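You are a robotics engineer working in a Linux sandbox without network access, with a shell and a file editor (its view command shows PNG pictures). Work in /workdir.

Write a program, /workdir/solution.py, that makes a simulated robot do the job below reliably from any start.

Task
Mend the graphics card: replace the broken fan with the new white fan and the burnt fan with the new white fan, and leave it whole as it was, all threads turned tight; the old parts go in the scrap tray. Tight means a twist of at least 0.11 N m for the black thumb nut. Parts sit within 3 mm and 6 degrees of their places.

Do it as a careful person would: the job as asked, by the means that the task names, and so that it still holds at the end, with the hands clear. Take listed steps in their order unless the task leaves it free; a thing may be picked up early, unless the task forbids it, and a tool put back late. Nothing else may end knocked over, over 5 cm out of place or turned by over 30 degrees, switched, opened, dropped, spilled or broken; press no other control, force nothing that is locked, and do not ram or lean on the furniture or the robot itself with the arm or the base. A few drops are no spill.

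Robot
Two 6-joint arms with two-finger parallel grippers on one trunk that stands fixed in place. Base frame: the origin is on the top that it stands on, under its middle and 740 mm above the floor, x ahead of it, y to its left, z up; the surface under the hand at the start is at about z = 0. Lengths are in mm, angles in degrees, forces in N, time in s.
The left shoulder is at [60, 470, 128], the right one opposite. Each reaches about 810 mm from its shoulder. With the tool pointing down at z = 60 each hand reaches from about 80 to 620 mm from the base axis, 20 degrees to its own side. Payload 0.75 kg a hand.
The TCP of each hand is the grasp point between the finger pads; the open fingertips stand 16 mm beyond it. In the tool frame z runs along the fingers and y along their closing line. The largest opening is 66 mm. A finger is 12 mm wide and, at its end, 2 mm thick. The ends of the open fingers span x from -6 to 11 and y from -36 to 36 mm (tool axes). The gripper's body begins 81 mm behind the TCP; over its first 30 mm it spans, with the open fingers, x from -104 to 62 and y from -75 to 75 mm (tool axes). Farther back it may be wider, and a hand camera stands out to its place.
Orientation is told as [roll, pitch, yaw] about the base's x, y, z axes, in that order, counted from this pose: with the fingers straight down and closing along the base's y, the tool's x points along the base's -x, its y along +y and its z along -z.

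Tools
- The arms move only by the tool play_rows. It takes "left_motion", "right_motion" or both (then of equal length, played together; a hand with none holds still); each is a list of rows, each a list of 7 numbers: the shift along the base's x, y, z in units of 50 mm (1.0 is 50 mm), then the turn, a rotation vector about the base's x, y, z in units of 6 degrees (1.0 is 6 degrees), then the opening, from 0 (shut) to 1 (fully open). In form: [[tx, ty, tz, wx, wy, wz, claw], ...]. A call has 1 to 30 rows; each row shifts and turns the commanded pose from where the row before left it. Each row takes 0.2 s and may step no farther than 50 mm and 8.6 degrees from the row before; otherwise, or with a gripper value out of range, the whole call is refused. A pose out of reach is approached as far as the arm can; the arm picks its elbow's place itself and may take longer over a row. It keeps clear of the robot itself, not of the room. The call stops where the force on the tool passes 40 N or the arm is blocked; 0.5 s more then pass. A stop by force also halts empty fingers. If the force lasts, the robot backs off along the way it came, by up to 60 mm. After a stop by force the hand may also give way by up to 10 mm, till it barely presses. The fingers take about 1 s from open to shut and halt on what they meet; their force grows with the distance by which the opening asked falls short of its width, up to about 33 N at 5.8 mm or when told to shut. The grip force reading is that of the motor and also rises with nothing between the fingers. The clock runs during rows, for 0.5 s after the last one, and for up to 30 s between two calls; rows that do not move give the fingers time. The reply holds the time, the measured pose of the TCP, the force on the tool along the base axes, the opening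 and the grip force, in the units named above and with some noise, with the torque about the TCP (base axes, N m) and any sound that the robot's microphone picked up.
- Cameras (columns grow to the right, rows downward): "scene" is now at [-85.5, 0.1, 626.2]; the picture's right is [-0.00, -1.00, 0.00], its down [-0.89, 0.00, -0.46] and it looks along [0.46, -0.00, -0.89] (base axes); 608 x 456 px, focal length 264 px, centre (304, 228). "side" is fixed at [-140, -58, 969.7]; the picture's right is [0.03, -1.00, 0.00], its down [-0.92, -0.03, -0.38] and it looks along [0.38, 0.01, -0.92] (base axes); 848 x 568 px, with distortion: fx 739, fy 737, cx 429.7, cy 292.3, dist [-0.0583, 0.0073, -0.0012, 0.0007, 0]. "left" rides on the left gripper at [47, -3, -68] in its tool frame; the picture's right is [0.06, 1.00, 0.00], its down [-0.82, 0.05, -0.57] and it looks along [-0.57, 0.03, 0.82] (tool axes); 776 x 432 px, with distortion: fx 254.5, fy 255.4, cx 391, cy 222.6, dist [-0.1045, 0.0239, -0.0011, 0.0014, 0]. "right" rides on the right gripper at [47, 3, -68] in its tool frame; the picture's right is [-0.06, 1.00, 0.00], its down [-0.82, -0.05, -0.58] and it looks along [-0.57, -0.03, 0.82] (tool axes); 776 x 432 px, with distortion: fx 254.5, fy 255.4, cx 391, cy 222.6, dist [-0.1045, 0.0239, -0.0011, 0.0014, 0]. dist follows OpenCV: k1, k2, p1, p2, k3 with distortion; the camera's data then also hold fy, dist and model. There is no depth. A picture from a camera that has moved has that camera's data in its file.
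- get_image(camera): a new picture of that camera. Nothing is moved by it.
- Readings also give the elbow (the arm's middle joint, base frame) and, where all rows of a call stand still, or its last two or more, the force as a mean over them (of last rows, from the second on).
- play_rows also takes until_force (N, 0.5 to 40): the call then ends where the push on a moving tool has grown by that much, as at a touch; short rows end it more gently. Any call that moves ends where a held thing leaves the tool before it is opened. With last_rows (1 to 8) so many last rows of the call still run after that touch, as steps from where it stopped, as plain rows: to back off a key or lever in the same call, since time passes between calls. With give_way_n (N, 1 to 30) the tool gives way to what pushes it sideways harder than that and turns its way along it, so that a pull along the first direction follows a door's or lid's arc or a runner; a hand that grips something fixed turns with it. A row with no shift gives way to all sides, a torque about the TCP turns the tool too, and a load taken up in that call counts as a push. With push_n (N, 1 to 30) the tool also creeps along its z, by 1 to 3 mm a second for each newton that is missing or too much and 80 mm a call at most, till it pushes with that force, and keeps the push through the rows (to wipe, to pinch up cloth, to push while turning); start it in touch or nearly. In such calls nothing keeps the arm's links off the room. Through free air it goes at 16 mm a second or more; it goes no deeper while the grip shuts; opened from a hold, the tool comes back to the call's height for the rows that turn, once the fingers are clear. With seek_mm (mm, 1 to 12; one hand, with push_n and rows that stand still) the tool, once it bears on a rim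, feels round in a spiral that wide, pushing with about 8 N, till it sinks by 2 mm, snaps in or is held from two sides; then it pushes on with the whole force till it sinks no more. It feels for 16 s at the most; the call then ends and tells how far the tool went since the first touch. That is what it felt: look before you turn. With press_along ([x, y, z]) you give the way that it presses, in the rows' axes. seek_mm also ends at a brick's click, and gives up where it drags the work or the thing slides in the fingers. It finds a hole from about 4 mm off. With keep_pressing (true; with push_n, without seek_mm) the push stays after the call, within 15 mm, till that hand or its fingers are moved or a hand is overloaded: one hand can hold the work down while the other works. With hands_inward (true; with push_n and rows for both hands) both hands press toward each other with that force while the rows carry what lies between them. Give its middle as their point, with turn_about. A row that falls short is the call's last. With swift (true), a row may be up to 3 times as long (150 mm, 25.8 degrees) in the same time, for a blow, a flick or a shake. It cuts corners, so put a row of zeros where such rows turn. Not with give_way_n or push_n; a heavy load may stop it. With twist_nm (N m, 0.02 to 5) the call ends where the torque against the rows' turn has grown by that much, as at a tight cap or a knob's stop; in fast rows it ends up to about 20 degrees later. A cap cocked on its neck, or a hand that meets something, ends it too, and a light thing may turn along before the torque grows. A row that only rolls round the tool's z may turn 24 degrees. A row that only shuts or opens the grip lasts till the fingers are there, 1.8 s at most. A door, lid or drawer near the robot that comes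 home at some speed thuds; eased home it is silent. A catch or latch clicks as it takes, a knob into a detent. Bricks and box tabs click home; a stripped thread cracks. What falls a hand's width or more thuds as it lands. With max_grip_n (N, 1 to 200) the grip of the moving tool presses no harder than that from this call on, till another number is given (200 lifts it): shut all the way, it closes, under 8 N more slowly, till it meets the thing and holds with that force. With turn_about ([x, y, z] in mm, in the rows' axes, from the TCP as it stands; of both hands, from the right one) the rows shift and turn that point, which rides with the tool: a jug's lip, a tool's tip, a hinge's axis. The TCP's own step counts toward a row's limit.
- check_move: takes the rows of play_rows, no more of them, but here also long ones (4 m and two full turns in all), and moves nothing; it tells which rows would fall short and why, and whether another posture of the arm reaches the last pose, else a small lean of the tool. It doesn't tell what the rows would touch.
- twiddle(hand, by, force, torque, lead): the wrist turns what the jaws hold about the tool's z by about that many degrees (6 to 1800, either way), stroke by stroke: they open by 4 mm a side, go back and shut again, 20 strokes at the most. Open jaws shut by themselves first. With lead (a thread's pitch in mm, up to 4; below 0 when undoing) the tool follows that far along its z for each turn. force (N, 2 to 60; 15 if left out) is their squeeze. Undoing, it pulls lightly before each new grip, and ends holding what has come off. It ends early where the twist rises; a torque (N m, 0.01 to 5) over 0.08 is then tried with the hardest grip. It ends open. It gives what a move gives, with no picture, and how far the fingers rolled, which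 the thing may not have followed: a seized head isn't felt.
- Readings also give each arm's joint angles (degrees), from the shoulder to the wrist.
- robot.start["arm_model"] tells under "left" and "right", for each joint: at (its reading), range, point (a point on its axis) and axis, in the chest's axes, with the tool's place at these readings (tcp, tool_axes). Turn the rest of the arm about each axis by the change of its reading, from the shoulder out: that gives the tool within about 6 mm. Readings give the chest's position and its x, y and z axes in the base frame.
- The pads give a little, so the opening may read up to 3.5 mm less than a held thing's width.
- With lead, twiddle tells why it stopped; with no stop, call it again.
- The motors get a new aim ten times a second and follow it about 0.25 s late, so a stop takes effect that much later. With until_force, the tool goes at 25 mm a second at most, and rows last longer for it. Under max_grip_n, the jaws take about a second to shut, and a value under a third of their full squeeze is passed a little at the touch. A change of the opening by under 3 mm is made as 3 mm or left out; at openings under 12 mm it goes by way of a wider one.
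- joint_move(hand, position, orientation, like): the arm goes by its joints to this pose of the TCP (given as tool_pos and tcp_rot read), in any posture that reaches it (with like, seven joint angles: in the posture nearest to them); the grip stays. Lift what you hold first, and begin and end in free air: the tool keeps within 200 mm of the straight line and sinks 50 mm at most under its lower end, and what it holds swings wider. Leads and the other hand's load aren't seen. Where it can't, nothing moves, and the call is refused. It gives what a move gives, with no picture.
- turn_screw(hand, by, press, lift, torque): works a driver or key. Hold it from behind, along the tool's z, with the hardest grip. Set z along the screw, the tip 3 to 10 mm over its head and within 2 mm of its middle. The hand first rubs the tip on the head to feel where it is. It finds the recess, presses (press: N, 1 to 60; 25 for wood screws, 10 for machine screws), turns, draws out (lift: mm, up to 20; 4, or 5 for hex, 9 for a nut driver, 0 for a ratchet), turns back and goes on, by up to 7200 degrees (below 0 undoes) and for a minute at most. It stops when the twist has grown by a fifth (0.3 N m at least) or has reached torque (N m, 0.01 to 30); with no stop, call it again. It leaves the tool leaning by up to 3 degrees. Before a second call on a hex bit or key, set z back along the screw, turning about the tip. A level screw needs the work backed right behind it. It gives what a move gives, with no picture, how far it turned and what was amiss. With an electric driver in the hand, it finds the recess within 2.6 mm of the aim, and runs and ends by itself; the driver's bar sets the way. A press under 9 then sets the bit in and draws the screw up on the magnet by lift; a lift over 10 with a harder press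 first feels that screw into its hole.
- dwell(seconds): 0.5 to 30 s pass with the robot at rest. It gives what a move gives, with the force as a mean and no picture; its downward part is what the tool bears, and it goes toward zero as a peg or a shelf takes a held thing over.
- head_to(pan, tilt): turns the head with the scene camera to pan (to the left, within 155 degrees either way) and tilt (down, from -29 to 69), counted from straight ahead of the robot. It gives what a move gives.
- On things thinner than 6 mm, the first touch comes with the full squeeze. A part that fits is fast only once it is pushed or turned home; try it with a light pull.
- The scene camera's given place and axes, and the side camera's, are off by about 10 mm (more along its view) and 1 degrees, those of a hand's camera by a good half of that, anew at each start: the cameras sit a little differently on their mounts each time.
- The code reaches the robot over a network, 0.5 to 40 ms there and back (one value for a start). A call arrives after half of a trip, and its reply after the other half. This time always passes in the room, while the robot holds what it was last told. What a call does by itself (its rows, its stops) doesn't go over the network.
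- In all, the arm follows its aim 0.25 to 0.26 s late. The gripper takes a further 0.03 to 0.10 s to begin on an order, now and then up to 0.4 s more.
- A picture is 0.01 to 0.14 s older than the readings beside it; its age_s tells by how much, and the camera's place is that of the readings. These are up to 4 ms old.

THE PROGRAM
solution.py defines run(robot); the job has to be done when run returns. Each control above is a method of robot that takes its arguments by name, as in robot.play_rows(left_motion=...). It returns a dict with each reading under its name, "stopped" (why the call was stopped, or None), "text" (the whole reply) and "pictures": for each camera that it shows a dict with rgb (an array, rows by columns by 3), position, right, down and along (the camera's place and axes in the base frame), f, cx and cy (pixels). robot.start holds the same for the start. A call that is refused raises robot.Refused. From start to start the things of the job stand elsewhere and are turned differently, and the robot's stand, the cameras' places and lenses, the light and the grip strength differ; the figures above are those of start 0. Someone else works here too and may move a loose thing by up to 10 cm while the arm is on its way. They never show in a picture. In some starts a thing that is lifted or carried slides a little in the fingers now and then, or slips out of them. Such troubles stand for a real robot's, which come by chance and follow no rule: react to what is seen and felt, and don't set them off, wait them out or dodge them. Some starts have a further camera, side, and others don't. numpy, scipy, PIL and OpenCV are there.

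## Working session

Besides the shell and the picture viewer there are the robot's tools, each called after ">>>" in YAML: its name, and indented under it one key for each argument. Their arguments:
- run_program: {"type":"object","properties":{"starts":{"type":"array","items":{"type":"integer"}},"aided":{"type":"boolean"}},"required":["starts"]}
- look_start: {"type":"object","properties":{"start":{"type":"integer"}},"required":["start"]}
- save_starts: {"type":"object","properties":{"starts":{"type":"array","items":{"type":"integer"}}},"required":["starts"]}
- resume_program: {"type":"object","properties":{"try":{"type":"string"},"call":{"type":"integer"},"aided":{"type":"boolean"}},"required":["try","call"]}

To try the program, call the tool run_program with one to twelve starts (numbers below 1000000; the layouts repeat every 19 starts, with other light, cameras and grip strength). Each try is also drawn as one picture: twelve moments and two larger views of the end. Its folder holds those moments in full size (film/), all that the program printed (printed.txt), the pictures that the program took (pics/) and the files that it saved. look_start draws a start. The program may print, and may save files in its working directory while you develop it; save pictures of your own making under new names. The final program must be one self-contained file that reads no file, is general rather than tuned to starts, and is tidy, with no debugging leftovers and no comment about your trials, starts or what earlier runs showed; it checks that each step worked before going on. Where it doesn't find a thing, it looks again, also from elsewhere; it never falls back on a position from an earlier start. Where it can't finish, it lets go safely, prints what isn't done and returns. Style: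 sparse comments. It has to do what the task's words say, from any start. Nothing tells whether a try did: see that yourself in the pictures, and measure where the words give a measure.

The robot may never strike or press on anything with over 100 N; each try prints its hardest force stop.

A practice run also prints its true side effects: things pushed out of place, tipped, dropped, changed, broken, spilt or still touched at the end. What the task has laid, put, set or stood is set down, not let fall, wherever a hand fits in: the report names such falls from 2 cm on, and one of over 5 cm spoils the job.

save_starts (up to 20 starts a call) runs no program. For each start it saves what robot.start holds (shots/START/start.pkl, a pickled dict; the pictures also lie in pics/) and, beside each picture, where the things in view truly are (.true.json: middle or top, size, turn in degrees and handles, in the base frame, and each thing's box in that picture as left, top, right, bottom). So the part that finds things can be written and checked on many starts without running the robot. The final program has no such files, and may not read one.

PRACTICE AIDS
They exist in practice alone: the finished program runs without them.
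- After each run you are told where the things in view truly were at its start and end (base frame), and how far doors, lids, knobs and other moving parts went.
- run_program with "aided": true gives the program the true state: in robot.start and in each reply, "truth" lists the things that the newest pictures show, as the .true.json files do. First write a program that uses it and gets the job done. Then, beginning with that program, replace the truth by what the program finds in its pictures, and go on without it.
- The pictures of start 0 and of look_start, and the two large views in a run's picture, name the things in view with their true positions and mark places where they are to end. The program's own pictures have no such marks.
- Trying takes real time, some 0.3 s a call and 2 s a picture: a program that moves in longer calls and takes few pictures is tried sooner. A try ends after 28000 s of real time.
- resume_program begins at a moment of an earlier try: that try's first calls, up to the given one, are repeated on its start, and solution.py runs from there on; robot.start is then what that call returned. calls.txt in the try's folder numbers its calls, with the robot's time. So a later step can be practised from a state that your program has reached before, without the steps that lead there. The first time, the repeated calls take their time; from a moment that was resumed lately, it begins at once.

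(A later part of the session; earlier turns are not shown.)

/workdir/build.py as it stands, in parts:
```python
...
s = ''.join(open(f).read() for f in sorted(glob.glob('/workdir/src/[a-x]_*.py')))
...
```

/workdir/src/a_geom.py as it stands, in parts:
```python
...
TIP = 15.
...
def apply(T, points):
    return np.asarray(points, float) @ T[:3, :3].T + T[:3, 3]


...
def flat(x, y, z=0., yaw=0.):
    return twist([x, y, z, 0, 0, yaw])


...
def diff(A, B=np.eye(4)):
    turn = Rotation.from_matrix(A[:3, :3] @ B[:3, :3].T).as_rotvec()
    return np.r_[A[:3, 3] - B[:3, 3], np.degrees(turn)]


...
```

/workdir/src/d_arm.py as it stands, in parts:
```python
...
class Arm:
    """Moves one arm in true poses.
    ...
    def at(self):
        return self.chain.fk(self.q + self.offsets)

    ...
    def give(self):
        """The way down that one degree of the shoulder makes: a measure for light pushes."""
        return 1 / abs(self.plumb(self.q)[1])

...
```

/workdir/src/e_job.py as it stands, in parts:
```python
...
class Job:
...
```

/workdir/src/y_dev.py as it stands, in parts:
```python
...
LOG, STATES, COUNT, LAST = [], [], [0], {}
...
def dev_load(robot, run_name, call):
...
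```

```bash
cd /workdir && cat src/e_job.py; cat src/y_dev.py; cat build.py ed.py dev2.py show.py
```

```text
# ---------------------------------------------------------------- the job

class Job:
    def __init__(self, robot):
        self.robot = robot
        self.arms = [Arm(robot, 'left'), Arm(robot, 'right')]
        self.card, self.tray = Card(), Tray('scrap tray')
        self.shroud = Shroud('shroud', seat=flat(0, 0, SHROUD_Z))
        self.nuts = {x: Nut('thumb nut', seat=flat(x, 0, NUT_Z)) for x in STUDS}
        self.old, self.new, self.spots, self.slots = {}, {}, {}, [-38, 38]
        self.busy = None

    # Moving about

    def park(self, arm):
        arm.travel(down([300, np.sign(arm.shoulder[1]) * 440, 240]))

    def use(self, arm):
        if self.busy and self.busy is not arm:
            self.park(self.busy)
        self.busy = arm
        return arm

    def nearest(self, T):
        return min(self.arms, key=lambda arm: np.linalg.norm(T[:3, 3] - arm.shoulder))

    def holder(self, part):
        return next((arm for arm in self.arms if arm.held is part), None)

    def place_of(self, part):
        return level(part.T) if part.seat is None else level(self.card.T) @ part.seat

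    def back_off(self, arm):
        if not arm.held and arm.opening < .1:
            arm.grip(min(1, (arm.width + 14) / 66))
        arm.move(arm.within_reach(up(arm.at(), max(TRAVEL_Z - arm.at()[2, 3], 5))), step=10)
        if not arm.in_step:
            arm.sync()

    def attempt(self, step, *args):
        for tries_left in range(5, -1, -1):
            try:
                dev('STEP', step.__name__, *[a for a in args if np.isscalar(a)], 't', self.arms[0].r['time_s'], self.arms[1].r['time_s'])  #dev
                dev_state(self, step.__name__, args)  #dev
                return step(*args)
            except (Trouble, self.robot.Refused) as trouble:
                print(f'{step.__name__}: {trouble}')
                if self.busy:
                    with contextlib.suppress(Trouble, self.robot.Refused):
                        self.back_off(self.busy)
                if not tries_left:
                    raise Trouble(trouble)

    # Finding things

    def overview(self, turn=0):
        """A picture of the bench from the head, which looks from elsewhere at each turn."""
        self.use(None)
        if turn % 4 == 3 and 'side' in self.robot.start['pictures']:
            return View(self.robot.get_image(camera='side')['pictures']['side'])
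        self.robot.head_to(pan=(0, 20, -20, 0)[turn % 4], tilt=(63, 60, 60, 68)[turn % 4])
        picture = self.robot.get_image(camera='scene')['pictures']['scene']
        dev_picture(None, picture)  #dev
        return View(picture)

    def taken(self, thing, T):
        """Whether a like thing is known to be at that place."""
        parts = [*self.nuts.values(), *self.old.values(), *self.new.values()]
        places = [self.place_of(part) for part in parts if type(part) is type(thing) and part is not thing and part.T is not None]
        if isinstance(thing, Fan):
            places += [self.card.T @ seat for seat in self.card.fans.values()]
        if isinstance(thing, Tray):
            places += [self.card.T, self.place_of(self.shroud)]
        return any(apart(T, place) < 1.6 * thing.size[1] for place in places)

    def candidates(self, thing, view, camera, centre, span):
        """Places on the bench that look like the thing from afar, the likeliest first."""
        step = max(1.5, min(4, thing.size[1] / 10))
        found = match(view, inv(camera) @ centre, thing.far, span, thing.turns(50), step)
        dev('   candidates', thing.name, [(round(float(s), 2), (centre @ D)[:2, 3].round()) for s, D in found[:5]])  #dev
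        found = [(score - apart(D, np.eye(4)) / 1500, centre @ D) for score, D in found if score > thing.likeness]
        return [T for _, T in sorted(found, key=lambda item: -item[0]) if -120 < T[0, 3] < 420 and not self.taken(thing, T)]

    def search(self, arm, thing, centre, tried):
        """The next place to try for a thing that is not where it was; hand and head take turns to look."""
        turn = len(tried) - 1
        if turn % 2:
            view = self.overview(turn // 2)
            found = self.candidates(thing, view, view.T, centre, 130 + 70 * turn * thing.fallen)
        else:
            self.use(arm).travel(down([*centre[:2, 3], 250], arm.bearing(centre) + 15 * turn * arm.clockwise))
            found = self.candidates(thing, arm.picture(), arm.at() @ arm.mount, centre, 130)
        return next((T for T in found if all(apart(T, P) > 20 for P in tried)), centre)

    def sight(self, arm, thing, stand, opening=None, span=40):
        """Takes the hand to a stand, given in the thing's frame, till it sees the thing from there."""
        known, tried = level(thing.T), []
        for _ in range(10):
            self.use(arm).travel(up(level(thing.T) @ stand, 5 * len(tried)), opening)
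            if arm.look(thing, span, allowed=lambda T: not self.taken(thing, T)):
                known = level(thing.T)
                if apart(arm.at(), known @ stand) < 15:
                    return
            elif span < 40 or len(tried) > 5:
                break
            else:
                tried.append(thing.T)
                thing.T, arm.subject = self.search(arm, thing, known, tried), None
        thing.T = known
        raise Trouble(f'the {thing.name} is not to be seen')

    def sight_card(self, arm, x, side=0., z=135.):
        """Looks at the card along its length, with the place x in the clear part of the picture."""
        yaw = arm.handy_yaw(self.card.T, 180)
        self.sight(arm, self.card, flat(x, side, 0, yaw) @ down([12, 0, z]), None if arm.held else 1)

    def locate(self, arm, part, stand, opening, span=40):
        if part.seat is None:
            self.sight(arm, part, stand, opening, span)
        else:
            self.sight(arm, self.card, part.seat @ stand, opening, span)
            part.T = self.card.T @ part.seat

    def near_end(self, arm):
        return -np.sign(arm.outward(self.card.T) @ self.card.T[:3, 0])

    def free_side(self):
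        return 1 if self.card.T[0, 3] < 200 else -1

    # Getting ready

    def wake(self, arm):
        arm.sync()
        arm.move(arm.within_reach(up(arm.at(), 20)), opening=1)
        self.park(arm)
        for yaw in (30, -30, 60):
            if arm.calibrate():
                return
            arm.roll(yaw)
        raise Trouble('the fingers are not to be seen')

    def survey(self):
        bench = flat(200, 0, 0, -90)
        for turn in range(4):
            view = self.overview(turn)
            for thing in (self.card, self.tray):
                thing.T = next(iter(self.candidates(thing, view, view.T, bench, 560)), None)
                if thing.T is None:
                    break
            else:
                self.view, self.card_in_view = view, self.card.T
                return
        raise Trouble('the card and the scrap tray are not to be seen')

    def study_card(self, arm):
        """Views from several places tell the joints' offsets; the hubs' colours tell the bad fans."""
        for x, z in ((20, 200), (-30, 135), (90, 135), (50, 130)):
            self.sight_card(arm, x * self.near_end(arm), z=z)
        hubs = {x: hub_colour(arm.view, arm.seen(self.card.T @ seat)) for x, seat in self.card.fans.items()}
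        burnt = min(hubs, key=lambda x: hubs[x].sum())
        broken = min(set(hubs) - {burnt}, key=lambda x: blueness(hubs[x]))
        dev('   hubs', hubs, broken, burnt)  #dev
        self.old = {x: Fan(name, False, flat(x, 0, SEAT_Z)) for x, name in ((broken, 'broken fan'), (burnt, 'burnt fan'))}

    def choose_spots(self):
        """Clear places on the bench for the shroud and the nuts."""
        x, y = np.meshgrid(np.arange(-120, 420, 4.), np.arange(-560, 560, 4.), indexing='ij')
        shift = flat(*(self.card_in_view - self.card.T)[:2, 3])
        rgb, seen = self.view.read(inv(self.view.T) @ shift, x, y, 0)
        blue = blueness(cv2.GaussianBlur(rgb, (0, 0), .7))
        clear = seen & (blue > .4 * np.percentile(blue, 70))
        points = np.stack([x, y, 0 * x], -1)

        def block(T, size):
            clear[box(*np.moveaxis(apply(inv(T), points)[..., :2], -1, 0), *size[:2]) < 0] = False

        block(self.card.T, self.card.size)
        for part in (self.shroud, *self.nuts.values()):
            source = self.place_of(part)
            arm = self.nearest(source)
            room = 4 * ndimage.distance_transform_edt(np.pad(clear, 1))[1:-1, 1:-1]
            radius = np.hypot(x - arm.shoulder[0], y - arm.shoulder[1])
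            fair = (radius > 220) & (radius < 500) & (np.hypot(x, y) > 150) & (x < self.card.T[0, 3])
            options = []
            for yaw in range(-90, 90, 10):
                along = rot([0, 0, yaw])[:2, 0] * (part.size[0] - part.size[1]) / 4
                margin = np.min([ndimage.shift(room, s * along, order=1) for s in np.linspace(-1, 1, 7)], 0) - part.size[1]
                merit = np.minimum(margin, 45) - np.hypot(x - source[0, 3], y - source[1, 3]) / 25 - 1000 * ~fair
                i = np.unravel_index(merit.argmax(), merit.shape)
                options.append((merit[i], margin[i], flat(x[i], y[i], 0, yaw)))
            _, margin, spot = max(options, key=lambda option: option[0])
            dev('   spot', part.name, arm.hand, margin, spot[:2, 3], heading(spot))  #dev
            if margin < 10:
                raise Trouble(f'there is no room for the {part.name}')
            self.spots[part] = spot
            block(spot, part.size)

    # Picking up and setting down

    def least_pitch(self, arm, part, yaw, places):
        for pitch in sorted(range(-40, 41), key=abs):
            if all(arm.stretch(up(T @ part.grip(yaw, pitch), 12)) < REACH for T in places):
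                return pitch
        return 90

    def opening_for(self, part):
        return min(1, (part.width + part.room) / 66)

    def come_over(self, arm, part, yaw):
        if part.seat is not None:
            self.sight_card(arm, np.clip(part.seat[0, 3], -72, 72) if self.card.covered else 0)
        else:
            self.sight(arm, part, flat(0, 0, 0, yaw) @ down([10, 0, 115]), 1)

    def close_in(self, arm, part, grip):
        """Brings the open fingers round a part."""
        hover = part.size[2] - part.grip_z + 6
        self.locate(arm, part, up(grip, hover + 12), self.opening_for(part), 12)
        goal = level(part.T) @ grip
        arm.settle(arm.above(goal, hover), side=1, height=2)
        if arm.sink(hover) < .6:
            raise Trouble(f'the fingers meet something beside the {part.name}')
        arm.settle(goal)

    def pick(self, arm, part, grip):
        self.close_in(arm, part, grip)
        arm.grasp(part, grip)
        part.seat = None
        arm.lift(20)

    def put(self, arm, T, period=180):
        part = arm.held
        T = T @ flat(0, 0, 0, arm.handy_yaw(T @ inv(arm.hold), period))
        arm.travel(up(T @ inv(arm.hold), 50))
        arm.inspect()
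        arm.move(arm.above(T @ inv(arm.hold), 10), step=12)
        arm.touch_down(25)
        dev('   put', part.name, diff(arm.carried(), T))  #dev
        if arm.carried()[2, 3] > T[2, 3] + 7:
            raise Trouble(f'something lies under the {part.name}')
        arm.release(part.room - 4)
        part.T = flat(*part.T[:2, 3], T[2, 3], heading(part.T))
        arm.lift(20)

    # Taking apart

    def on_nut(self, arm, x):
        here = self.card.T @ flat(x, 0)
        return down(apply(here, [0, 0, 75.5 + TIP]), heading(arm.at()))

    def reach_nut(self, arm, x, angle):
        self.sight_card(arm, np.sign(x) * 72, z=150)
        self.sight_card(arm, np.sign(x) * 72, z=115)
        arm.move(up(self.on_nut(arm, x), 20), opening=.45)
        arm.roll_to(angle)
        arm.settle(arm.above(self.on_nut(arm, x), 12), side=1, height=2)
        arm.sink(12)

    def pinch_nut(self, arm, x, angle):
        if not arm.opening:
            arm.relax()
            arm.grip(.45)
        arm.roll_to(angle)
        arm.settle(self.on_nut(arm, x))
        arm.grip(0)
        arm.subject = None
        if abs(arm.width + 1.5 - Nut.width) > 2.5:
            raise Trouble('the fingers did not close on the thumb nut')

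    def comes_off(self, arm):
        free = arm.sink(-5) > .6
        if not free:
            arm.relax()
        return free

    def unscrew(self, arm, x):
        nut = self.nuts[x]
        self.reach_nut(arm, x, 150)
        for _ in range(14):
            self.pinch_nut(arm, x, 150)
            if nut.turned > 1200:
                arm.sink(-1)
            arm.roll(-300)
            nut.turned += 300
            hold = inv(arm.at()) @ self.card.T @ flat(x, 0, THREAD_Z)
            if nut.turned > 1500 and self.comes_off(arm):
                arm.held, arm.hold, nut.seat = nut, pose(DOWN, hold[:3, 3] * [1, 0, 1]), None
                return arm.lift(15)
        raise Trouble('the thumb nut does not come off')

    def take_off_nut(self, x):
        nut = self.nuts[x]
        arm = self.use(self.nearest(self.card.T @ flat(x, 0)))
        if nut.seat is not None:
            self.unscrew(arm, x)
        if arm.held:
            self.put(arm, self.spots[nut], 1)

    def take_off_shroud(self):
        arm, shroud = self.use(self.nearest(self.card.T)), self.shroud
        if not arm.held:
            yaw = arm.handy_yaw(self.place_of(shroud), 180)
            self.come_over(arm, shroud, yaw)
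            self.pick(arm, shroud, shroud.grip(yaw))
        self.card.covered = False
        self.put(arm, self.spots[shroud])

    def scrap_fan(self, x):
        fan = self.old[x]
        if not self.holder(fan):
            options = []
            for arm, slot in itertools.product(self.arms, self.slots):
                source, target = self.place_of(fan), self.tray.T @ flat(slot, 0, 4)
                yaw = arm.handy_yaw(source, 180)
                target = target @ flat(0, 0, 0, arm.handy_yaw(target, 180) - yaw)
                options.append((self.least_pitch(arm, fan, yaw, [source, target]), arm, yaw, slot))
            pitch, arm, yaw, self.slot = min(options, key=lambda option: abs(option[0]))
            dev('   plan', arm.hand, pitch, self.slot)  #dev
            self.come_over(arm, fan, yaw)
            self.pick(arm, fan, fan.grip(yaw, pitch))
            self.card.fans.pop(x, None)
        arm = self.holder(fan)
        yaw = arm.handy_yaw(self.tray.T, 180)
        self.sight(arm, self.tray, flat(0, 60 * -np.sign(self.tray.T[0, 1]), 0, yaw) @ down([0, 0, 150]))
        self.put(arm, self.tray.T @ flat(self.slot, 0, 4))
        self.slots.remove(self.slot)

    # Putting together

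    def find_spare(self, fan):
        for turn in range(4):
            view = self.overview(turn)
            found = self.candidates(fan, view, view.T, flat(220, 300, 4, -90), 400)
            found = [T for T in found if box(*apply(inv(self.card.T), T[:3, 3])[:2], *self.card.size[:2]) > 0]
            if found:
                fan.T = max(found[:3 - len(self.new)], key=lambda T: apart(T, self.card.T))
                return
        raise Trouble('no new fan is to be seen')

    def pick_spare(self, fan, seat):
        arm = self.nearest(fan.T)
        self.come_over(arm, fan, arm.handy_yaw(fan.T, 90))
        turns = [flat(0, 0, 0, angle) for angle in (0, 90, 180, -90)]
        phases = [abs(blade_phase(arm.view, arm.seen(fan.T @ turn))) for turn in turns]
        dev('   phases', np.round(phases, 1))  #dev
        fan.T, arm.subject = fan.T @ turns[np.argmin(phases)], None
        target = self.card.T @ seat
        yaw = arm.handy_yaw(target, 180)
        pitch = self.least_pitch(arm, fan, yaw, [fan.T, target])
        dev('   plan', arm.hand, pitch, heading(fan.T))  #dev
        self.pick(arm, fan, fan.grip(yaw, pitch))

    def height_over(self, arm, T):
        miss = diff(inv(T) @ arm.carried())
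        dev('   over', miss)  #dev
        return miss[2]

    def ease_fan_in(self, arm, seat):
        """One corner goes into its bracket first and guides the rest."""
        corner = np.sign(arm.outward(seat) @ seat[:3, :2])
        tilted = seat @ twist([*-corner, 7.5, -2 * corner[1], 2 * corner[0], 0])
        arm.travel(up(tilted @ inv(arm.hold), 15))
        arm.inspect()
        arm.settle(tilted @ inv(arm.hold), height=1.2, tilt=.6, yaw=.3)
        arm.sink(self.height_over(arm, seat) - 2.5)
        way = seat[:3, :2] @ corner
        arm.lean(3 * way, 2.5)
        for _ in range(3):
            arm.lean(1.5 * way, 4)
            if self.height_over(arm, seat) < 2.4:
                return
        arm.relax()
        arm.lift(12)
        raise Trouble('the fan does not go into its seat')

    def fit_fan(self, x):
        seat = flat(x, 0, SEAT_Z)
        fan = self.new.setdefault(x, Fan('new fan', True))
        if fan.T is None:
            self.find_spare(fan)
        if not self.holder(fan):
            self.pick_spare(fan, seat)
        arm = self.holder(fan)
        self.sight_card(arm, -x / 4, 70 * self.free_side(), 135)
        self.sight_card(arm, 0, 62 * self.free_side(), 110)
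        self.ease_fan_in(arm, self.card.T @ seat)
        arm.release(12)
        arm.lift(20)
        self.sight_card(arm, x if x * self.near_end(arm) > 0 else x / 3, z=125)
        fan.T = self.card.T @ seat
        if not arm.look(fan, 12):
            raise Trouble('the new fan is not to be seen in its seat')
        miss = diff(inv(self.card.T @ seat) @ fan.T)
        dev('   fan miss', miss)  #dev
        if np.hypot(*miss[:2]) > 1.5 or miss[2] > 1.5 or np.linalg.norm(miss[3:]) > 3:
            raise Trouble('the new fan does not lie in its seat')
        fan.seat = self.card.fans[x] = seat @ twist(np.clip(miss, -.5, .5) * [1, 1, 0, 0, 0, 1])

    def put_on_shroud(self):
        arm, shroud = self.use(self.holder(self.shroud) or self.nearest(self.card.T)), self.shroud
        if not arm.held:
            yaw = arm.handy_yaw(self.card.T, 180)
            self.come_over(arm, shroud, yaw)
            self.pick(arm, shroud, shroud.grip(yaw))
        for x in (-40, 40, 0):
            self.sight_card(arm, x, 95 * self.free_side(), 110)
        seat = self.card.T @ flat(0, 0, SHROUD_Z)
        arm.move(up(seat @ inv(arm.hold), 32))
        arm.inspect()
        arm.settle(arm.above(seat @ inv(arm.hold), 19), tilt=.6, yaw=.2)
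        self.height_over(arm, seat)  #dev
        arm.sink(9)
        self.height_over(arm, seat)  #dev
        arm.touch_down(25)
        if self.height_over(arm, seat) > 2.5:
            arm.relax()
            arm.lift(20)
            raise Trouble('the shroud does not go over the studs')
        arm.release(8)
        arm.lift(20)
        self.card.covered, shroud.seat = True, flat(0, 0, SHROUD_Z)

    def start_nut(self, arm, x):
        nut = self.nuts[x]
        if not arm.held:
            yaw = arm.handy_yaw(nut.T, 1)
            self.come_over(arm, nut, yaw)
            self.pick(arm, nut, nut.grip(yaw))
        self.sight_card(arm, np.sign(x) * 72, z=150)
        self.sight_card(arm, np.sign(x) * 72, z=115)
        start = flat(*apply(self.card.T, [x, 0, THREAD_Z]), heading(arm.carried()))
        arm.move(up(start @ inv(arm.hold), 14))
        arm.inspect()
        for k in range(8):
            aim = flat(*rot([0, 0, 137 * k])[0] * .65 * np.sqrt(k)) @ start
            arm.settle(arm.above(aim @ inv(arm.hold), 6.5), side=.5, yaw=2)
            self.height_over(arm, start)  #dev
            arm.touch_down(14)
            if self.height_over(arm, start) < 1.8:
                arm.roll_to(160)
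                if not self.comes_off(arm):
                    arm.held, nut.seat, nut.turned = None, flat(x, 0, NUT_Z), 150
                    return
            arm.lift(8)
        raise Trouble('the thumb nut does not take the thread')

    def tighten(self, arm, x):
        """Whole strokes at first, then short steps with the twist read after each."""
        nut, idle, firm = self.nuts[x], [], 0
        while nut.turned < 3600:
            self.pinch_nut(arm, x, -150)
            stroke, extra = 0, .1 * firm
            while stroke < 285:
                by = 300 if nut.turned < 1400 else 5 if extra > .08 else 20
                arm.roll(by)
                stroke, nut.turned = stroke + by, nut.turned + by
                idle.append(arm.torque)
                extra = arm.torque - np.median(idle)
                firm = firm + 1 if extra > .12 else 0
                if extra > .07: dev('   twist', nut.turned, round(extra, 2), round(np.median(idle), 2))  #dev
                if firm > 4 or firm > 1 and extra > .2:
                    return
        raise Trouble('the thumb nut does not get tight')

    def put_on_nut(self, x):
        arm = self.use(self.nearest(self.card.T @ flat(x, 0)))
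        if self.nuts[x].seat is None:
            self.start_nut(arm, x)
        else:
            self.reach_nut(arm, x, -150)
        self.tighten(arm, x)
        arm.relax()
        arm.grip(.45)
        arm.lift(20)

    def mend(self):
        for arm in self.arms:
            self.attempt(self.wake, arm)
        self.attempt(self.survey)
        for arm in sorted(self.arms, key=lambda arm: arm is self.nearest(self.card.T @ flat(STUDS[0], 0))):
            self.attempt(self.study_card, arm)
        self.attempt(self.choose_spots)
        for x in STUDS:
            self.attempt(self.take_off_nut, x)
        self.attempt(self.take_off_shroud)
        for x in self.old:
            self.attempt(self.scrap_fan, x)
            self.attempt(self.fit_fan, x)
        self.attempt(self.put_on_shroud)
        for x in STUDS:
            self.attempt(self.put_on_nut, x)
        self.use(None)


def run(robot):
    Job(robot).mend()


import pickle, traceback, time
np.set_printoptions(precision=2, suppress=True, linewidth=200)
LOG, STATES, COUNT, LAST = [], [], [0], {}
VERBOSE = False
def dev(*a): print(*a)
def truth_of(r):
    t = r.get('truth'); t = t['things'] if isinstance(t, dict) else t
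    return t or []
def dev_reply(arm, r):
    extra = [l for l in r['text'].split('\n') if not l.startswith(('left', 'right', 'chest', 'head', 'time_s', 'stops so far'))]
    if extra: print('   TEXT', r['time_s'], ' | '.join(extra)[:300])
    f = np.linalg.norm(r[arm.hand + '_ft_force'])
    if f > 22: print('   FORCE', r['time_s'], r[arm.hand + '_ft_force'])
    LAST['truth'] = truth_of(r)
def dev_picture(arm, picture):
    e = dict(call=COUNT[0], pic=dict(picture), truth=LAST.get('truth'))
    if arm: e.update(h=arm.hand, q=arm.q.copy(), w=arm.width, M=arm.mount, at=arm.at(), held=arm.held and arm.held.name, hold=arm.hold, off=arm.offsets.copy())
    LOG.append(e)
def dev_look(arm, thing, score, D, count, share, x, T):
    LOG[-1].update(thing=thing.name, T=T, at=arm.chain.fk(arm.q + arm.offsets + x[:6]))
    print('   look #%d %s %s s=%.2f' % (len(LOG) - 1, arm.hand, thing.name, score), diff(D)[[0, 1, 5]], count, '%.2f' % share, 'off', arm.offsets + x[:6], 'T', np.r_[T[:3, 3], heading(T), slant(T)])
class Counting:
    def __init__(s, robot): s._r = robot; s.start = robot.start; s.Refused = robot.Refused
    def __getattr__(s, k):
        f = getattr(s._r, k)
        def g(**kw):
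            r = f(**kw); COUNT[0] += 1; return r
        return g
class P_(pickle.Pickler):
    def persistent_id(s, o):
        if isinstance(o, Counting): return 'robot'
        if isinstance(o, View): return 'view'
        if isinstance(o, type) and o.__name__ in ('Job', 'Arm', 'Chain', 'Card', 'Shroud', 'Fan', 'Nut', 'Tray'): return o.__name__
def dev_state(job, name, args):
    import io
    for a in job.arms: a.r = {k: v for k, v in a.r.items() if k != 'pictures'}
    b = io.BytesIO(); P_(b).dump((job, name, args)); STATES.append((COUNT[0], name, b.getvalue())); print('   call', COUNT[0])
def dev_load(robot, run_name, call):
    import io, glob
    class U(pickle.Unpickler):
        def persistent_load(s, k): return robot if k == 'robot' else None if k == 'view' else globals()[k]
    d = glob.glob('/workdir/runs/%s*' % run_name)[0]
    blob = [b for c, n, b in pickle.load(open(d + '/states.pkl', 'rb')) if c == call][-1]
    COUNT[0] = call
    job, name, args = U(io.BytesIO(blob)).load()
    return job, name, args
_run = run
def run(robot):
    robot = Counting(robot)
    try:
        if 'main' in globals(): main(robot)
        else: _run(robot)
    except Exception: print(traceback.format_exc())
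    finally:
        for e in LOG: e['pic']['rgb'] = cv2.imencode('.png', np.asarray(e['pic']['rgb']))[1]
        pickle.dump(LOG, open('log.pkl', 'wb')); pickle.dump(STATES, open('states.pkl', 'wb'))
import sys, glob
mode = sys.argv[1] if len(sys.argv) > 1 else 'dev'
s = ''.join(open(f).read() for f in sorted(glob.glob('/workdir/src/[a-x]_*.py')))
if mode == 'final': s = ''.join(l for l in s.splitlines(True) if not l.rstrip().endswith('#dev'))
else:
    s += open('/workdir/src/y_dev.py').read()
    if mode != 'dev': s += open(mode).read()
open('/workdir/solution.py', 'w').write(s); compile(s, 's', 'exec')
def sub(f, a, b):
    f = '/workdir/src/' + f
    s = open(f).read(); assert s.count(a) == 1, (f, a, s.count(a)); open(f, 'w').write(s.replace(a, b))
def between(f, a, b, new):
    f = '/workdir/src/' + f
    s = open(f).read(); assert s.count(a) == 1, (a, s.count(a)); i = s.index(a); j = s.index(b, i + 1); open(f, 'w').write(s[:i] + new + s[j:])
import pickle, json, glob, time
for f in sorted(glob.glob('/workdir/src/[a-x]_*.py')): exec(compile(open(f).read(), f, 'exec'))
np.set_printoptions(precision=2,suppress=True,linewidth=200)
def start(n): return pickle.load(open(f'/workdir/shots/{n}/start.pkl','rb'))
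def true(n): return json.load(open(f'/workdir/shots/{n}/pics/000_side.true.json'))['things']
def draw(v, X, E, scale=2, col=(0,255,0), im=None):
    if im is None: im = cv2.resize(v.rgb[...,::-1].astype(np.uint8), None, fx=scale, fy=scale, interpolation=cv2.INTER_CUBIC)
    for p in (v.project(apply(X, E[:,:3]))+.5)*scale-.5:
        if abs(p).max()<5000: cv2.circle(im, tuple(int(round(x*16)) for x in p), 14, col, -1, cv2.LINE_AA, 4)
    return im

def log(run):
    d = sorted(glob.glob('/workdir/runs/%s*' % run))[-1]
    L = pickle.load(open(d + '/log.pkl', 'rb'))
    for e in L: e['pic']['rgb'] = cv2.imdecode(e['pic']['rgb'], 1)
    return L
def tile(ims, cols, name='a', w=None):
    w = w or 1552 // cols
    ims = [cv2.resize(i, (w, int(ims[0].shape[0] * w / ims[0].shape[1])), interpolation=cv2.INTER_AREA if i.shape[1] > w else cv2.INTER_CUBIC) for i in ims]
    while len(ims) % cols: ims.append(ims[0] * 0)
    cv2.imwrite('/workdir/v/%s.png' % name, np.vstack([np.hstack(ims[i:i + cols]) for i in range(0, len(ims), cols)]))
def gam(im, g=.5): return (255 * (im / 255.) ** g).astype(np.uint8)
def label(im, t):
    im = im.copy(); cv2.putText(im, str(t), (5, 22), 0, .7, (0, 255, 0), 2); return im
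import sys
exec(open('/workdir/dev2.py').read())
L = log(sys.argv[1]); idx = eval(sys.argv[2]); cols = int(sys.argv[3]) if len(sys.argv) > 3 else 3
tile([label(cv2.resize(L[i]['pic']['rgb'][..., ::-1], (776, 432)), i) for i in idx], cols)
```

```bash
cd /workdir && ls runs | tail -8; cd runs/028_start7*; ls; grep -v -E "^   (call|over|twist)" printed.txt | cut -c1-220 | sed -n 1,110p
```

```text
025_start19
026_start0
027_start0
027_start21
028_start1
028_start16
028_start4
028_start7
calls.txt
film
film.png
log.pkl
pics
printed.txt
solution.py
states.pkl
STEP wake t 0.0 0.0
   mount left [-0.34  2.23  2.8  -0.48  0.42  0.3 ] 0.9765625
STEP wake t 3.1 0.0
   mount right [-0.54  4.36 -3.02  0.22 -0.42  0.12] 0.859375
STEP survey t 3.1 6.3
   candidates graphics card [(0.86, array([176., 148.])), (0.34, array([ 756., -296.])), (0.28, array([ 184., -140.])), (0.27, array([420., 180.])), (0.19, array([648., 116.]))]
   candidates scrap tray [(0.97, array([ 184., -184.])), (0.49, array([ 760., -236.])), (0.45, array([184., 128.])), (0.42, array([ 760., -356.])), (0.22, array([724., 196.]))]
STEP study_card t 3.1 6.3
   look #3 right graphics card s=0.77 [-12.  -2.   4.] 131 1.00 off [-0.12  0.24  0.27  0.47  1.77  0.25] T [ 172.81  144.66   -0.   -109.4     0.  ]
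   look #4 right graphics card s=0.79 [2. 4. 0.] 84 1.00 off [ 0.02  0.1   0.39 -0.42  1.94  2.71] T [ 175.44  142.8     0.   -111.74    0.  ]
   look #5 right graphics card s=0.90 [ 0. -6.  0.] 195 1.00 off [ 0.57  0.26  0.28 -1.18  1.86  4.21] T [ 170.66  145.34    0.   -112.44    0.  ]
   look #6 right graphics card s=0.91 [2. 0. 0.] 183 1.00 off [ 0.45  0.34  0.07 -1.19  1.94  4.19] T [ 172.21  145.09    0.   -112.59    0.  ]
   hubs {-58: array([156.86, 136.64, 101.94], dtype=float32), 0: array([194.91, 186.33, 175.94], dtype=float32), 58: array([74.15, 50.43, 37.31], dtype=float32)} -58 58
STEP study_card t 3.1 17.5
   look #7 left graphics card s=0.92 [ 8. 10.  0.] 165 1.00 off [ 0.01  0.18 -0.1   0.07  1.76 -0.1 ] T [ 174.26  143.95   -0.   -111.42    0.  ]
   look #8 left graphics card s=0.81 [ 0. -2.  0.] 108 1.00 off [ 0.02 -0.22  0.25  0.05  1.94 -1.55] T [ 172.44  146.51   -0.   -112.81    0.  ]
   look #9 left graphics card s=0.90 [-2.  0.  0.] 195 1.00 off [ 0.02 -0.19  0.31  0.4   2.07 -1.53] T [ 170.95  146.77   -0.   -112.68    0.  ]
   look #10 left graphics card s=0.85 [-2. -2.  0.] 182 1.00 off [ 0.08 -0.17  0.22  0.46  2.11 -1.56] T [ 170.66  146.81   -0.   -112.69    0.  ]
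   hubs {-58: array([253.87, 223.38, 175.19], dtype=float32), 0: array([255. , 255. , 246.8], dtype=float32), 58: array([177.76, 140.04, 113.64], dtype=float32)} -58 58
STEP choose_spots t 30.6 22.0
   spot shroud left 46.06932827184275 [ 48. 212.] 70.0
   spot thumb nut left 44.36665625650534 [-20. 264.] -89.99999999999999
   spot thumb nut left 35.0 [-32. 204.] -89.99999999999999
STEP take_off_nut -99 t 30.6 22.0
   look #11 left graphics card s=0.83 [ 0. -2.  0.] 197 0.98 off [ 0.04 -0.15  0.27  0.4   2.16 -1.48] T [ 170.6   146.98   -0.   -112.6     0.  ]
   look #12 left graphics card s=0.87 [-2.  0.  0.] 200 1.00 off [ 0.09 -0.11  0.25  0.52  2.19 -1.48] T [ 170.17  146.94   -0.   -112.56    0.  ]
   settle 4 [ 0.02  0.73  1.58  0.31  0.44 -0.03]
   settle 2 [-0.6  -0.03  0.13  0.27  0.81  0.  ]
   settle 1 [0.13 0.42 0.34 0.22 0.94 0.1 ]
   settle 5 [-0.5   0.06 -0.32  1.01  0.42 -0.27]
   settle 0 [-0.07  0.56  0.46  1.02  0.3   0.  ]
   settle 2 [ 0.08  0.49  0.45  0.85  0.39 -0.3 ]
   settle 1 [-0.25  0.13  0.24  0.67  0.48  0.  ]
   settle 3 [-0.31  0.5  -1.04  0.63  0.62  0.01]
   settle 5 [0.53 0.21 0.6  0.32 0.43 0.11]
   inspect thumb nut [-0.88  0.2  -1.45 -0.03  0.   -0.  ] 22 1.0
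   FORCE 149.3 [3.8, 7.5, 21.8]
   put thumb nut [-1.3  -3.21 -1.81 -0.6   0.29  0.02]
STEP take_off_nut 99 t 153.1 22.0
   look #14 left graphics card s=0.74 [-2. -4.  2.] 63 1.00 off [ 0.08 -0.23  0.25  0.46  2.18 -1.46] T [ 168.74  148.54   -0.   -112.11    0.  ]
   look #15 left graphics card s=0.75 [-2.  0.  0.] 59 1.00 off [ 0.12 -0.26  0.22  0.34  2.1  -1.47] T [ 169.01  148.27   -0.   -112.13    0.  ]
   settle 3 [-0.47  0.44 -2.02  0.85  0.15  0.3 ]
   settle 3 [-0.35  0.37 -0.98  0.5  -0.05 -0.2 ]
   settle 0 [-0.09 -0.12 -0.02  0.16  0.03  0.  ]
   settle 4 [ 0.1   0.57  0.18  0.16  0.04 -0.  ]
   settle 0 [ 0.18  0.1   0.14 -0.12  0.06  0.  ]
   settle 4 [ 0.08  0.06  0.43 -0.26  0.07 -0.1 ]
   settle 0 [-0.19  0.35  0.11 -0.34  0.02  0.  ]
   settle 4 [-0.14  0.48 -0.26 -0.19  0.15  0.12]
   settle 2 [ 0.24  0.24  0.62 -0.33  0.16 -0.09]
   settle 11 [-0.05  0.24 -0.76 -0.31  0.43  0.23]
take_off_nut: the fingers did not close on the thumb nut
STEP take_off_nut 99 t 277.1 22.0
   look #16 left graphics card s=0.79 [ 0. -2.  2.] 77 1.00 off [ 0.1  -0.25  0.22  0.4   1.99 -1.46] T [ 168.88  147.06    0.   -112.16    0.  ]
   look #17 left graphics card s=0.79 [ 0.  2. -2.] 65 1.00 off [ 0.21 -0.26  0.2   0.33  2.02 -1.46] T [ 168.75  147.36    0.   -112.22    0.  ]
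   settle 3 [ 0.86 -0.32  1.05  0.94  0.06  0.21]
   settle 2 [0.36 0.48 0.44 0.92 0.22 0.4 ]
take_off_nut: the fingers did not close on the thumb nut
STEP take_off_nut 99 t 295.9 22.0
   look #18 left graphics card s=0.79 [ 2. -2.  2.] 71 1.00 off [ 0.2  -0.26  0.2   0.41  1.91 -1.46] T [ 168.14  146.23    0.   -112.19    0.  ]
   look #19 left graphics card s=0.79 [ 0. -2.  2.] 61 1.00 off [ 0.32 -0.22  0.18  0.41  1.96 -1.44] T [ 167.74  146.66    0.   -112.3     0.  ]
   settle 1 [-0.61 -0.31 -1.18  0.65 -0.05  0.01]
   settle 1 [-0.35 -0.23 -0.22  0.54 -0.1   0.  ]
take_off_nut: the fingers did not close on the thumb nut
STEP take_off_nut 99 t 312.3 22.0
   look #20 left graphics card s=0.79 [ 0. -2.  2.] 73 1.00 off [ 0.29 -0.23  0.19  0.48  1.89 -1.43] T [ 167.35  146.04    0.   -112.29    0.  ]
   look #21 left graphics card s=0.79 [ 0. -2.  2.] 61 1.00 off [ 0.38 -0.23  0.16  0.44  1.91 -1.43] T [ 167.17  146.26    0.   -112.35    0.  ]
   settle 2 [ 0.46  0.43 -0.85  1.05 -0.33  0.13]
   settle 2 [-0.22  0.51 -0.19  0.94 -0.22  0.11]
take_off_nut: the fingers did not close on the thumb nut
STEP take_off_nut 99 t 330.5 22.0
   look #22 left graphics card s=0.79 [ 0. -2.  2.] 71 1.00 off [ 0.35 -0.25  0.16  0.5   1.83 -1.42] T [ 166.76  145.4     0.   -112.32    0.  ]
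   look #23 left graphics card s=0.79 [ 0.  2. -2.] 61 1.00 off [ 0.45 -0.21  0.14  0.48  1.85 -1.41] T [ 166.6   145.58    0.   -112.38    0.  ]
   settle 3 [ 0.7   0.25  0.15  0.64 -0.04  0.21]
   settle 1 [-0.11 -0.48 -0.29  0.48  0.14  0.3 ]
take_off_nut: the fingers did not close on the thumb nut
STEP take_off_nut 99 t 348.7 22.0
   look #24 left graphics card s=0.79 [ 0.  2. -2.] 74 1.00 off [ 0.43 -0.21  0.13  0.52  1.81 -1.43] T [ 166.56  144.82    0.   -112.38    0.  ]
   look #25 left graphics card s=0.79 [ 0.  2. -2.] 61 1.00 off [ 0.43 -0.17  0.04  0.52  1.86 -1.46] T [ 167.04  145.16    0.   -112.39    0.  ]
   settle 1 [-0.3  -0.66 -1.05  0.64 -0.24  0.22]
   settle 1 [ 0.41  0.15  1.    0.65 -0.43  0.2 ]
take_off_nut: the fingers did not close on the thumb nut
Traceback (most recent call last):
  File "solution.py", line 842, in attempt
    return step(*args)
  File "solution.py", line 1092, in take_off_nut
    self.unscrew(arm, x)
    ~~~~~~~~~~~~^^^^^^^^
  File "solution.py", line 1077, in unscrew
    self.pinch_nut(arm, x, 150)
    ~~~~~~~~~~~~~~^^^^^^^^^^^^^
  File "solution.py", line 1065, in pinch_nut
    raise Trouble('the fingers did not close on the thumb nut')
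<run_path>.Trouble: the fingers did not close on the thumb nut

During handling of the above exception, another exception occurred:

Traceback (most recent call last):
  File "solution.py", line 1347, in run
    else: _run(robot)
          ~~~~^^^^^^^
  File "solution.py", line 1293, in run
    Job(robot).mend()
    ~~~~~~~~~~~~~~~^^
  File "solution.py", line 1281, in mend
    self.attempt(self.take_off_nut, x)
    ~~~~~~~~~~~~^^^^^^^^^^^^^^^^^^^^^^
  File "solution.py", line 849, in attempt
    raise Trouble(trouble)
<run_path>.Trouble: the fingers did not close on the thumb nut
```

```bash
cd /workdir/runs/028_start7*; wc -l calls.txt; grep -n "call" printed.txt | head -20; sed -n 1,6p calls.txt | cut -c1-300; awk 'NR>=150 && NR<=290' calls.txt | cut -c1-140 | head -150
```

```text
278 calls.txt
2:   call 0
5:   call 4
8:   call 8
12:   call 10
19:   call 18
26:   call 27
31:   call 27
47:   call 114
62:   call 206
69:   call 222
76:   call 235
83:   call 250
90:   call 265
96:Traceback (most recent call last):
111:Traceback (most recent call last):
1 0.8 s joint_move
2 1.8 s play_rows
3 3.1 s play_rows
4 3.1 s get_image
5 4.0 s joint_move
6 5.0 s play_rows
150 203.9 s play_rows
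151 204.8 s play_rows
152 207.9 s play_rows
153 208.9 s play_rows
154 209.8 s play_rows
155 210.7 s play_rows
156 211.7 s play_rows
157 212.6 s play_rows
158 215.7 s play_rows
159 216.4 s play_rows
160 217.4 s play_rows
161 220.5 s play_rows
162 221.6 s play_rows
163 222.6 s play_rows
164 225.7 s play_rows
165 226.8 s play_rows
166 227.5 s play_rows
167 228.3 s play_rows
168 229.2 s play_rows
169 232.4 s play_rows
170 233.6 s play_rows
171 234.5 s play_rows
172 235.4 s play_rows
173 236.4 s play_rows
174 237.4 s play_rows
175 238.3 s play_rows
176 241.4 s play_rows
177 242.5 s play_rows
178 243.3 s play_rows
179 244.0 s play_rows
180 244.9 s play_rows
181 248.1 s play_rows
182 249.0 s play_rows
183 249.9 s play_rows
184 251.0 s play_rows
185 252.0 s play_rows
186 255.1 s play_rows
187 256.4 s play_rows
188 257.1 s play_rows
189 257.9 s play_rows
190 258.8 s play_rows
191 261.9 s play_rows
192 262.9 s play_rows
193 263.8 s play_rows
194 264.7 s play_rows
195 265.6 s play_rows
196 266.6 s play_rows
197 267.5 s play_rows
198 268.4 s play_rows
199 269.4 s play_rows
200 270.3 s play_rows
201 271.2 s play_rows
202 272.1 s play_rows
203 273.1 s play_rows
204 274.2 s play_rows
205 275.3 s play_rows
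206 277.1 s play_rows
207 281.2 s play_rows
208 281.2 s get_image
209 282.3 s play_rows
210 282.3 s get_image
211 283.3 s play_rows
212 285.1 s play_rows
213 286.0 s play_rows
214 286.9 s play_rows
215 287.8 s play_rows
216 289.6 s play_rows
217 290.3 s play_rows
218 291.2 s play_rows
219 292.2 s play_rows
220 293.3 s play_rows
221 294.2 s play_rows
222 295.9 s play_rows
223 300.3 s play_rows
224 300.3 s get_image
225 301.4 s play_rows
226 301.4 s get_image
227 302.4 s play_rows
228 304.1 s play_rows
229 305.1 s play_rows
230 306.8 s play_rows
231 307.5 s play_rows
232 308.5 s play_rows
233 309.6 s play_rows
234 310.7 s play_rows
235 312.3 s play_rows
236 316.6 s play_rows
237 316.6 s get_image
238 317.9 s play_rows
239 317.9 s get_image
240 318.9 s play_rows
241 320.7 s play_rows
242 321.6 s play_rows
243 322.6 s play_rows
244 324.4 s play_rows
245 325.1 s play_rows
246 326.0 s play_rows
247 326.9 s play_rows
248 328.1 s play_rows
249 329.0 s play_rows
250 330.5 s play_rows
251 334.9 s play_rows
252 334.9 s get_image
253 336.1 s play_rows
254 336.2 s get_image
255 337.2 s play_rows
256 338.9 s play_rows
257 339.9 s play_rows
258 340.8 s play_rows
259 341.7 s play_rows
260 343.4 s play_rows
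261 344.2 s play_rows
262 345.1 s play_rows
263 346.2 s play_rows
264 347.2 s play_rows
265 348.7 s play_rows
266 352.8 s play_rows
267 352.9 s get_image
268 354.1 s play_rows
269 354.1 s get_image
270 355.2 s play_rows
271 356.9 s play_rows
272 357.8 s play_rows
273 359.6 s play_rows
274 360.3 s play_rows
275 361.2 s play_rows
276 362.3 s play_rows
277 363.3 s play_rows
278 364.8 s play_rows
```

```bash
cd /workdir && python3 show.py 028_start7 '[12,13,14,15,16,17]' 2
```

```text
(no output)
```

View /workdir/v/a.png

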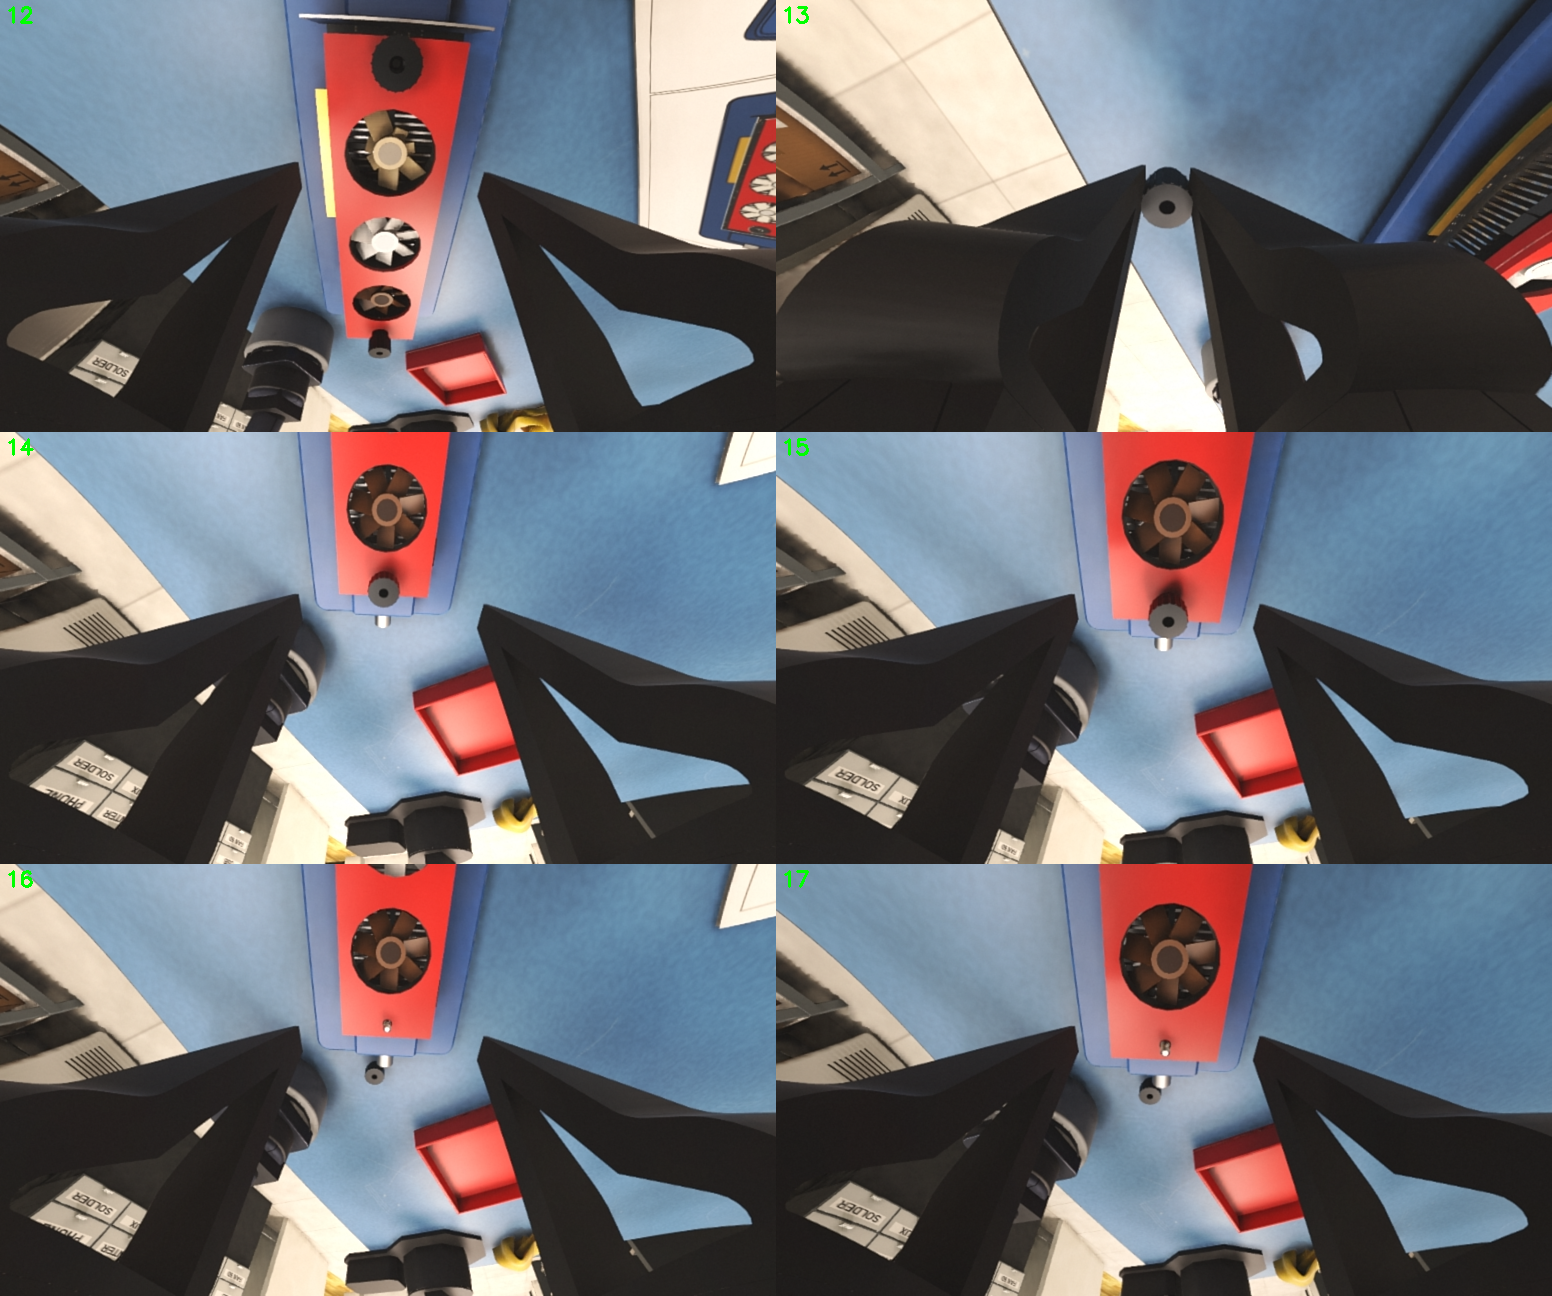

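```bash
cd /workdir && cat > exp.py <<'EOF'


def nut_truth(job, x):
    p = apply(job.card.T, [x, 0, 70])
    t = [t for t in LAST.get('truth') or [] if 'nut' in t['name']]
    if not t: return None
    t = min(t, key=lambda t: np.linalg.norm(np.array(t['centre']) - p))
    return np.array(t['centre']), t.get('tilt'), t.get('yaw')
def main(robot):
    job, name, args = dev_load(robot, '028_start7', 114)
    arm = job.arms[0]
    play = Arm.play
    def spy(s, aims, opening=None):
        play(s, aims, opening)
        print('      z %.2f' % apply(s.at(), [0, 0, TIP])[2], 'xy', diff(s.at() @ flat(0, 0, TIP), job.card.T @ flat(99, 0))[:2], 'aim-q', s.aim - s.q, 'F', s.r['left_ft_force'], 'w', s.width, 'tq %.2f' % s.torque, 'roll %.0f' % s.q[5], nut_truth(job, 99))
    Arm.play = spy
    co = Job.comes_off
    def spy2(s, arm):
        print('   PULL', s.nuts[99].turned, 'drag', arm.drag.T, 'give', arm.give()); r = co(s, arm); print('   ->', r); return r
    Job.comes_off = spy2
    getattr(job, name)(*args)
EOF
python3 build.py exp.py
```

```text
(no output)
```

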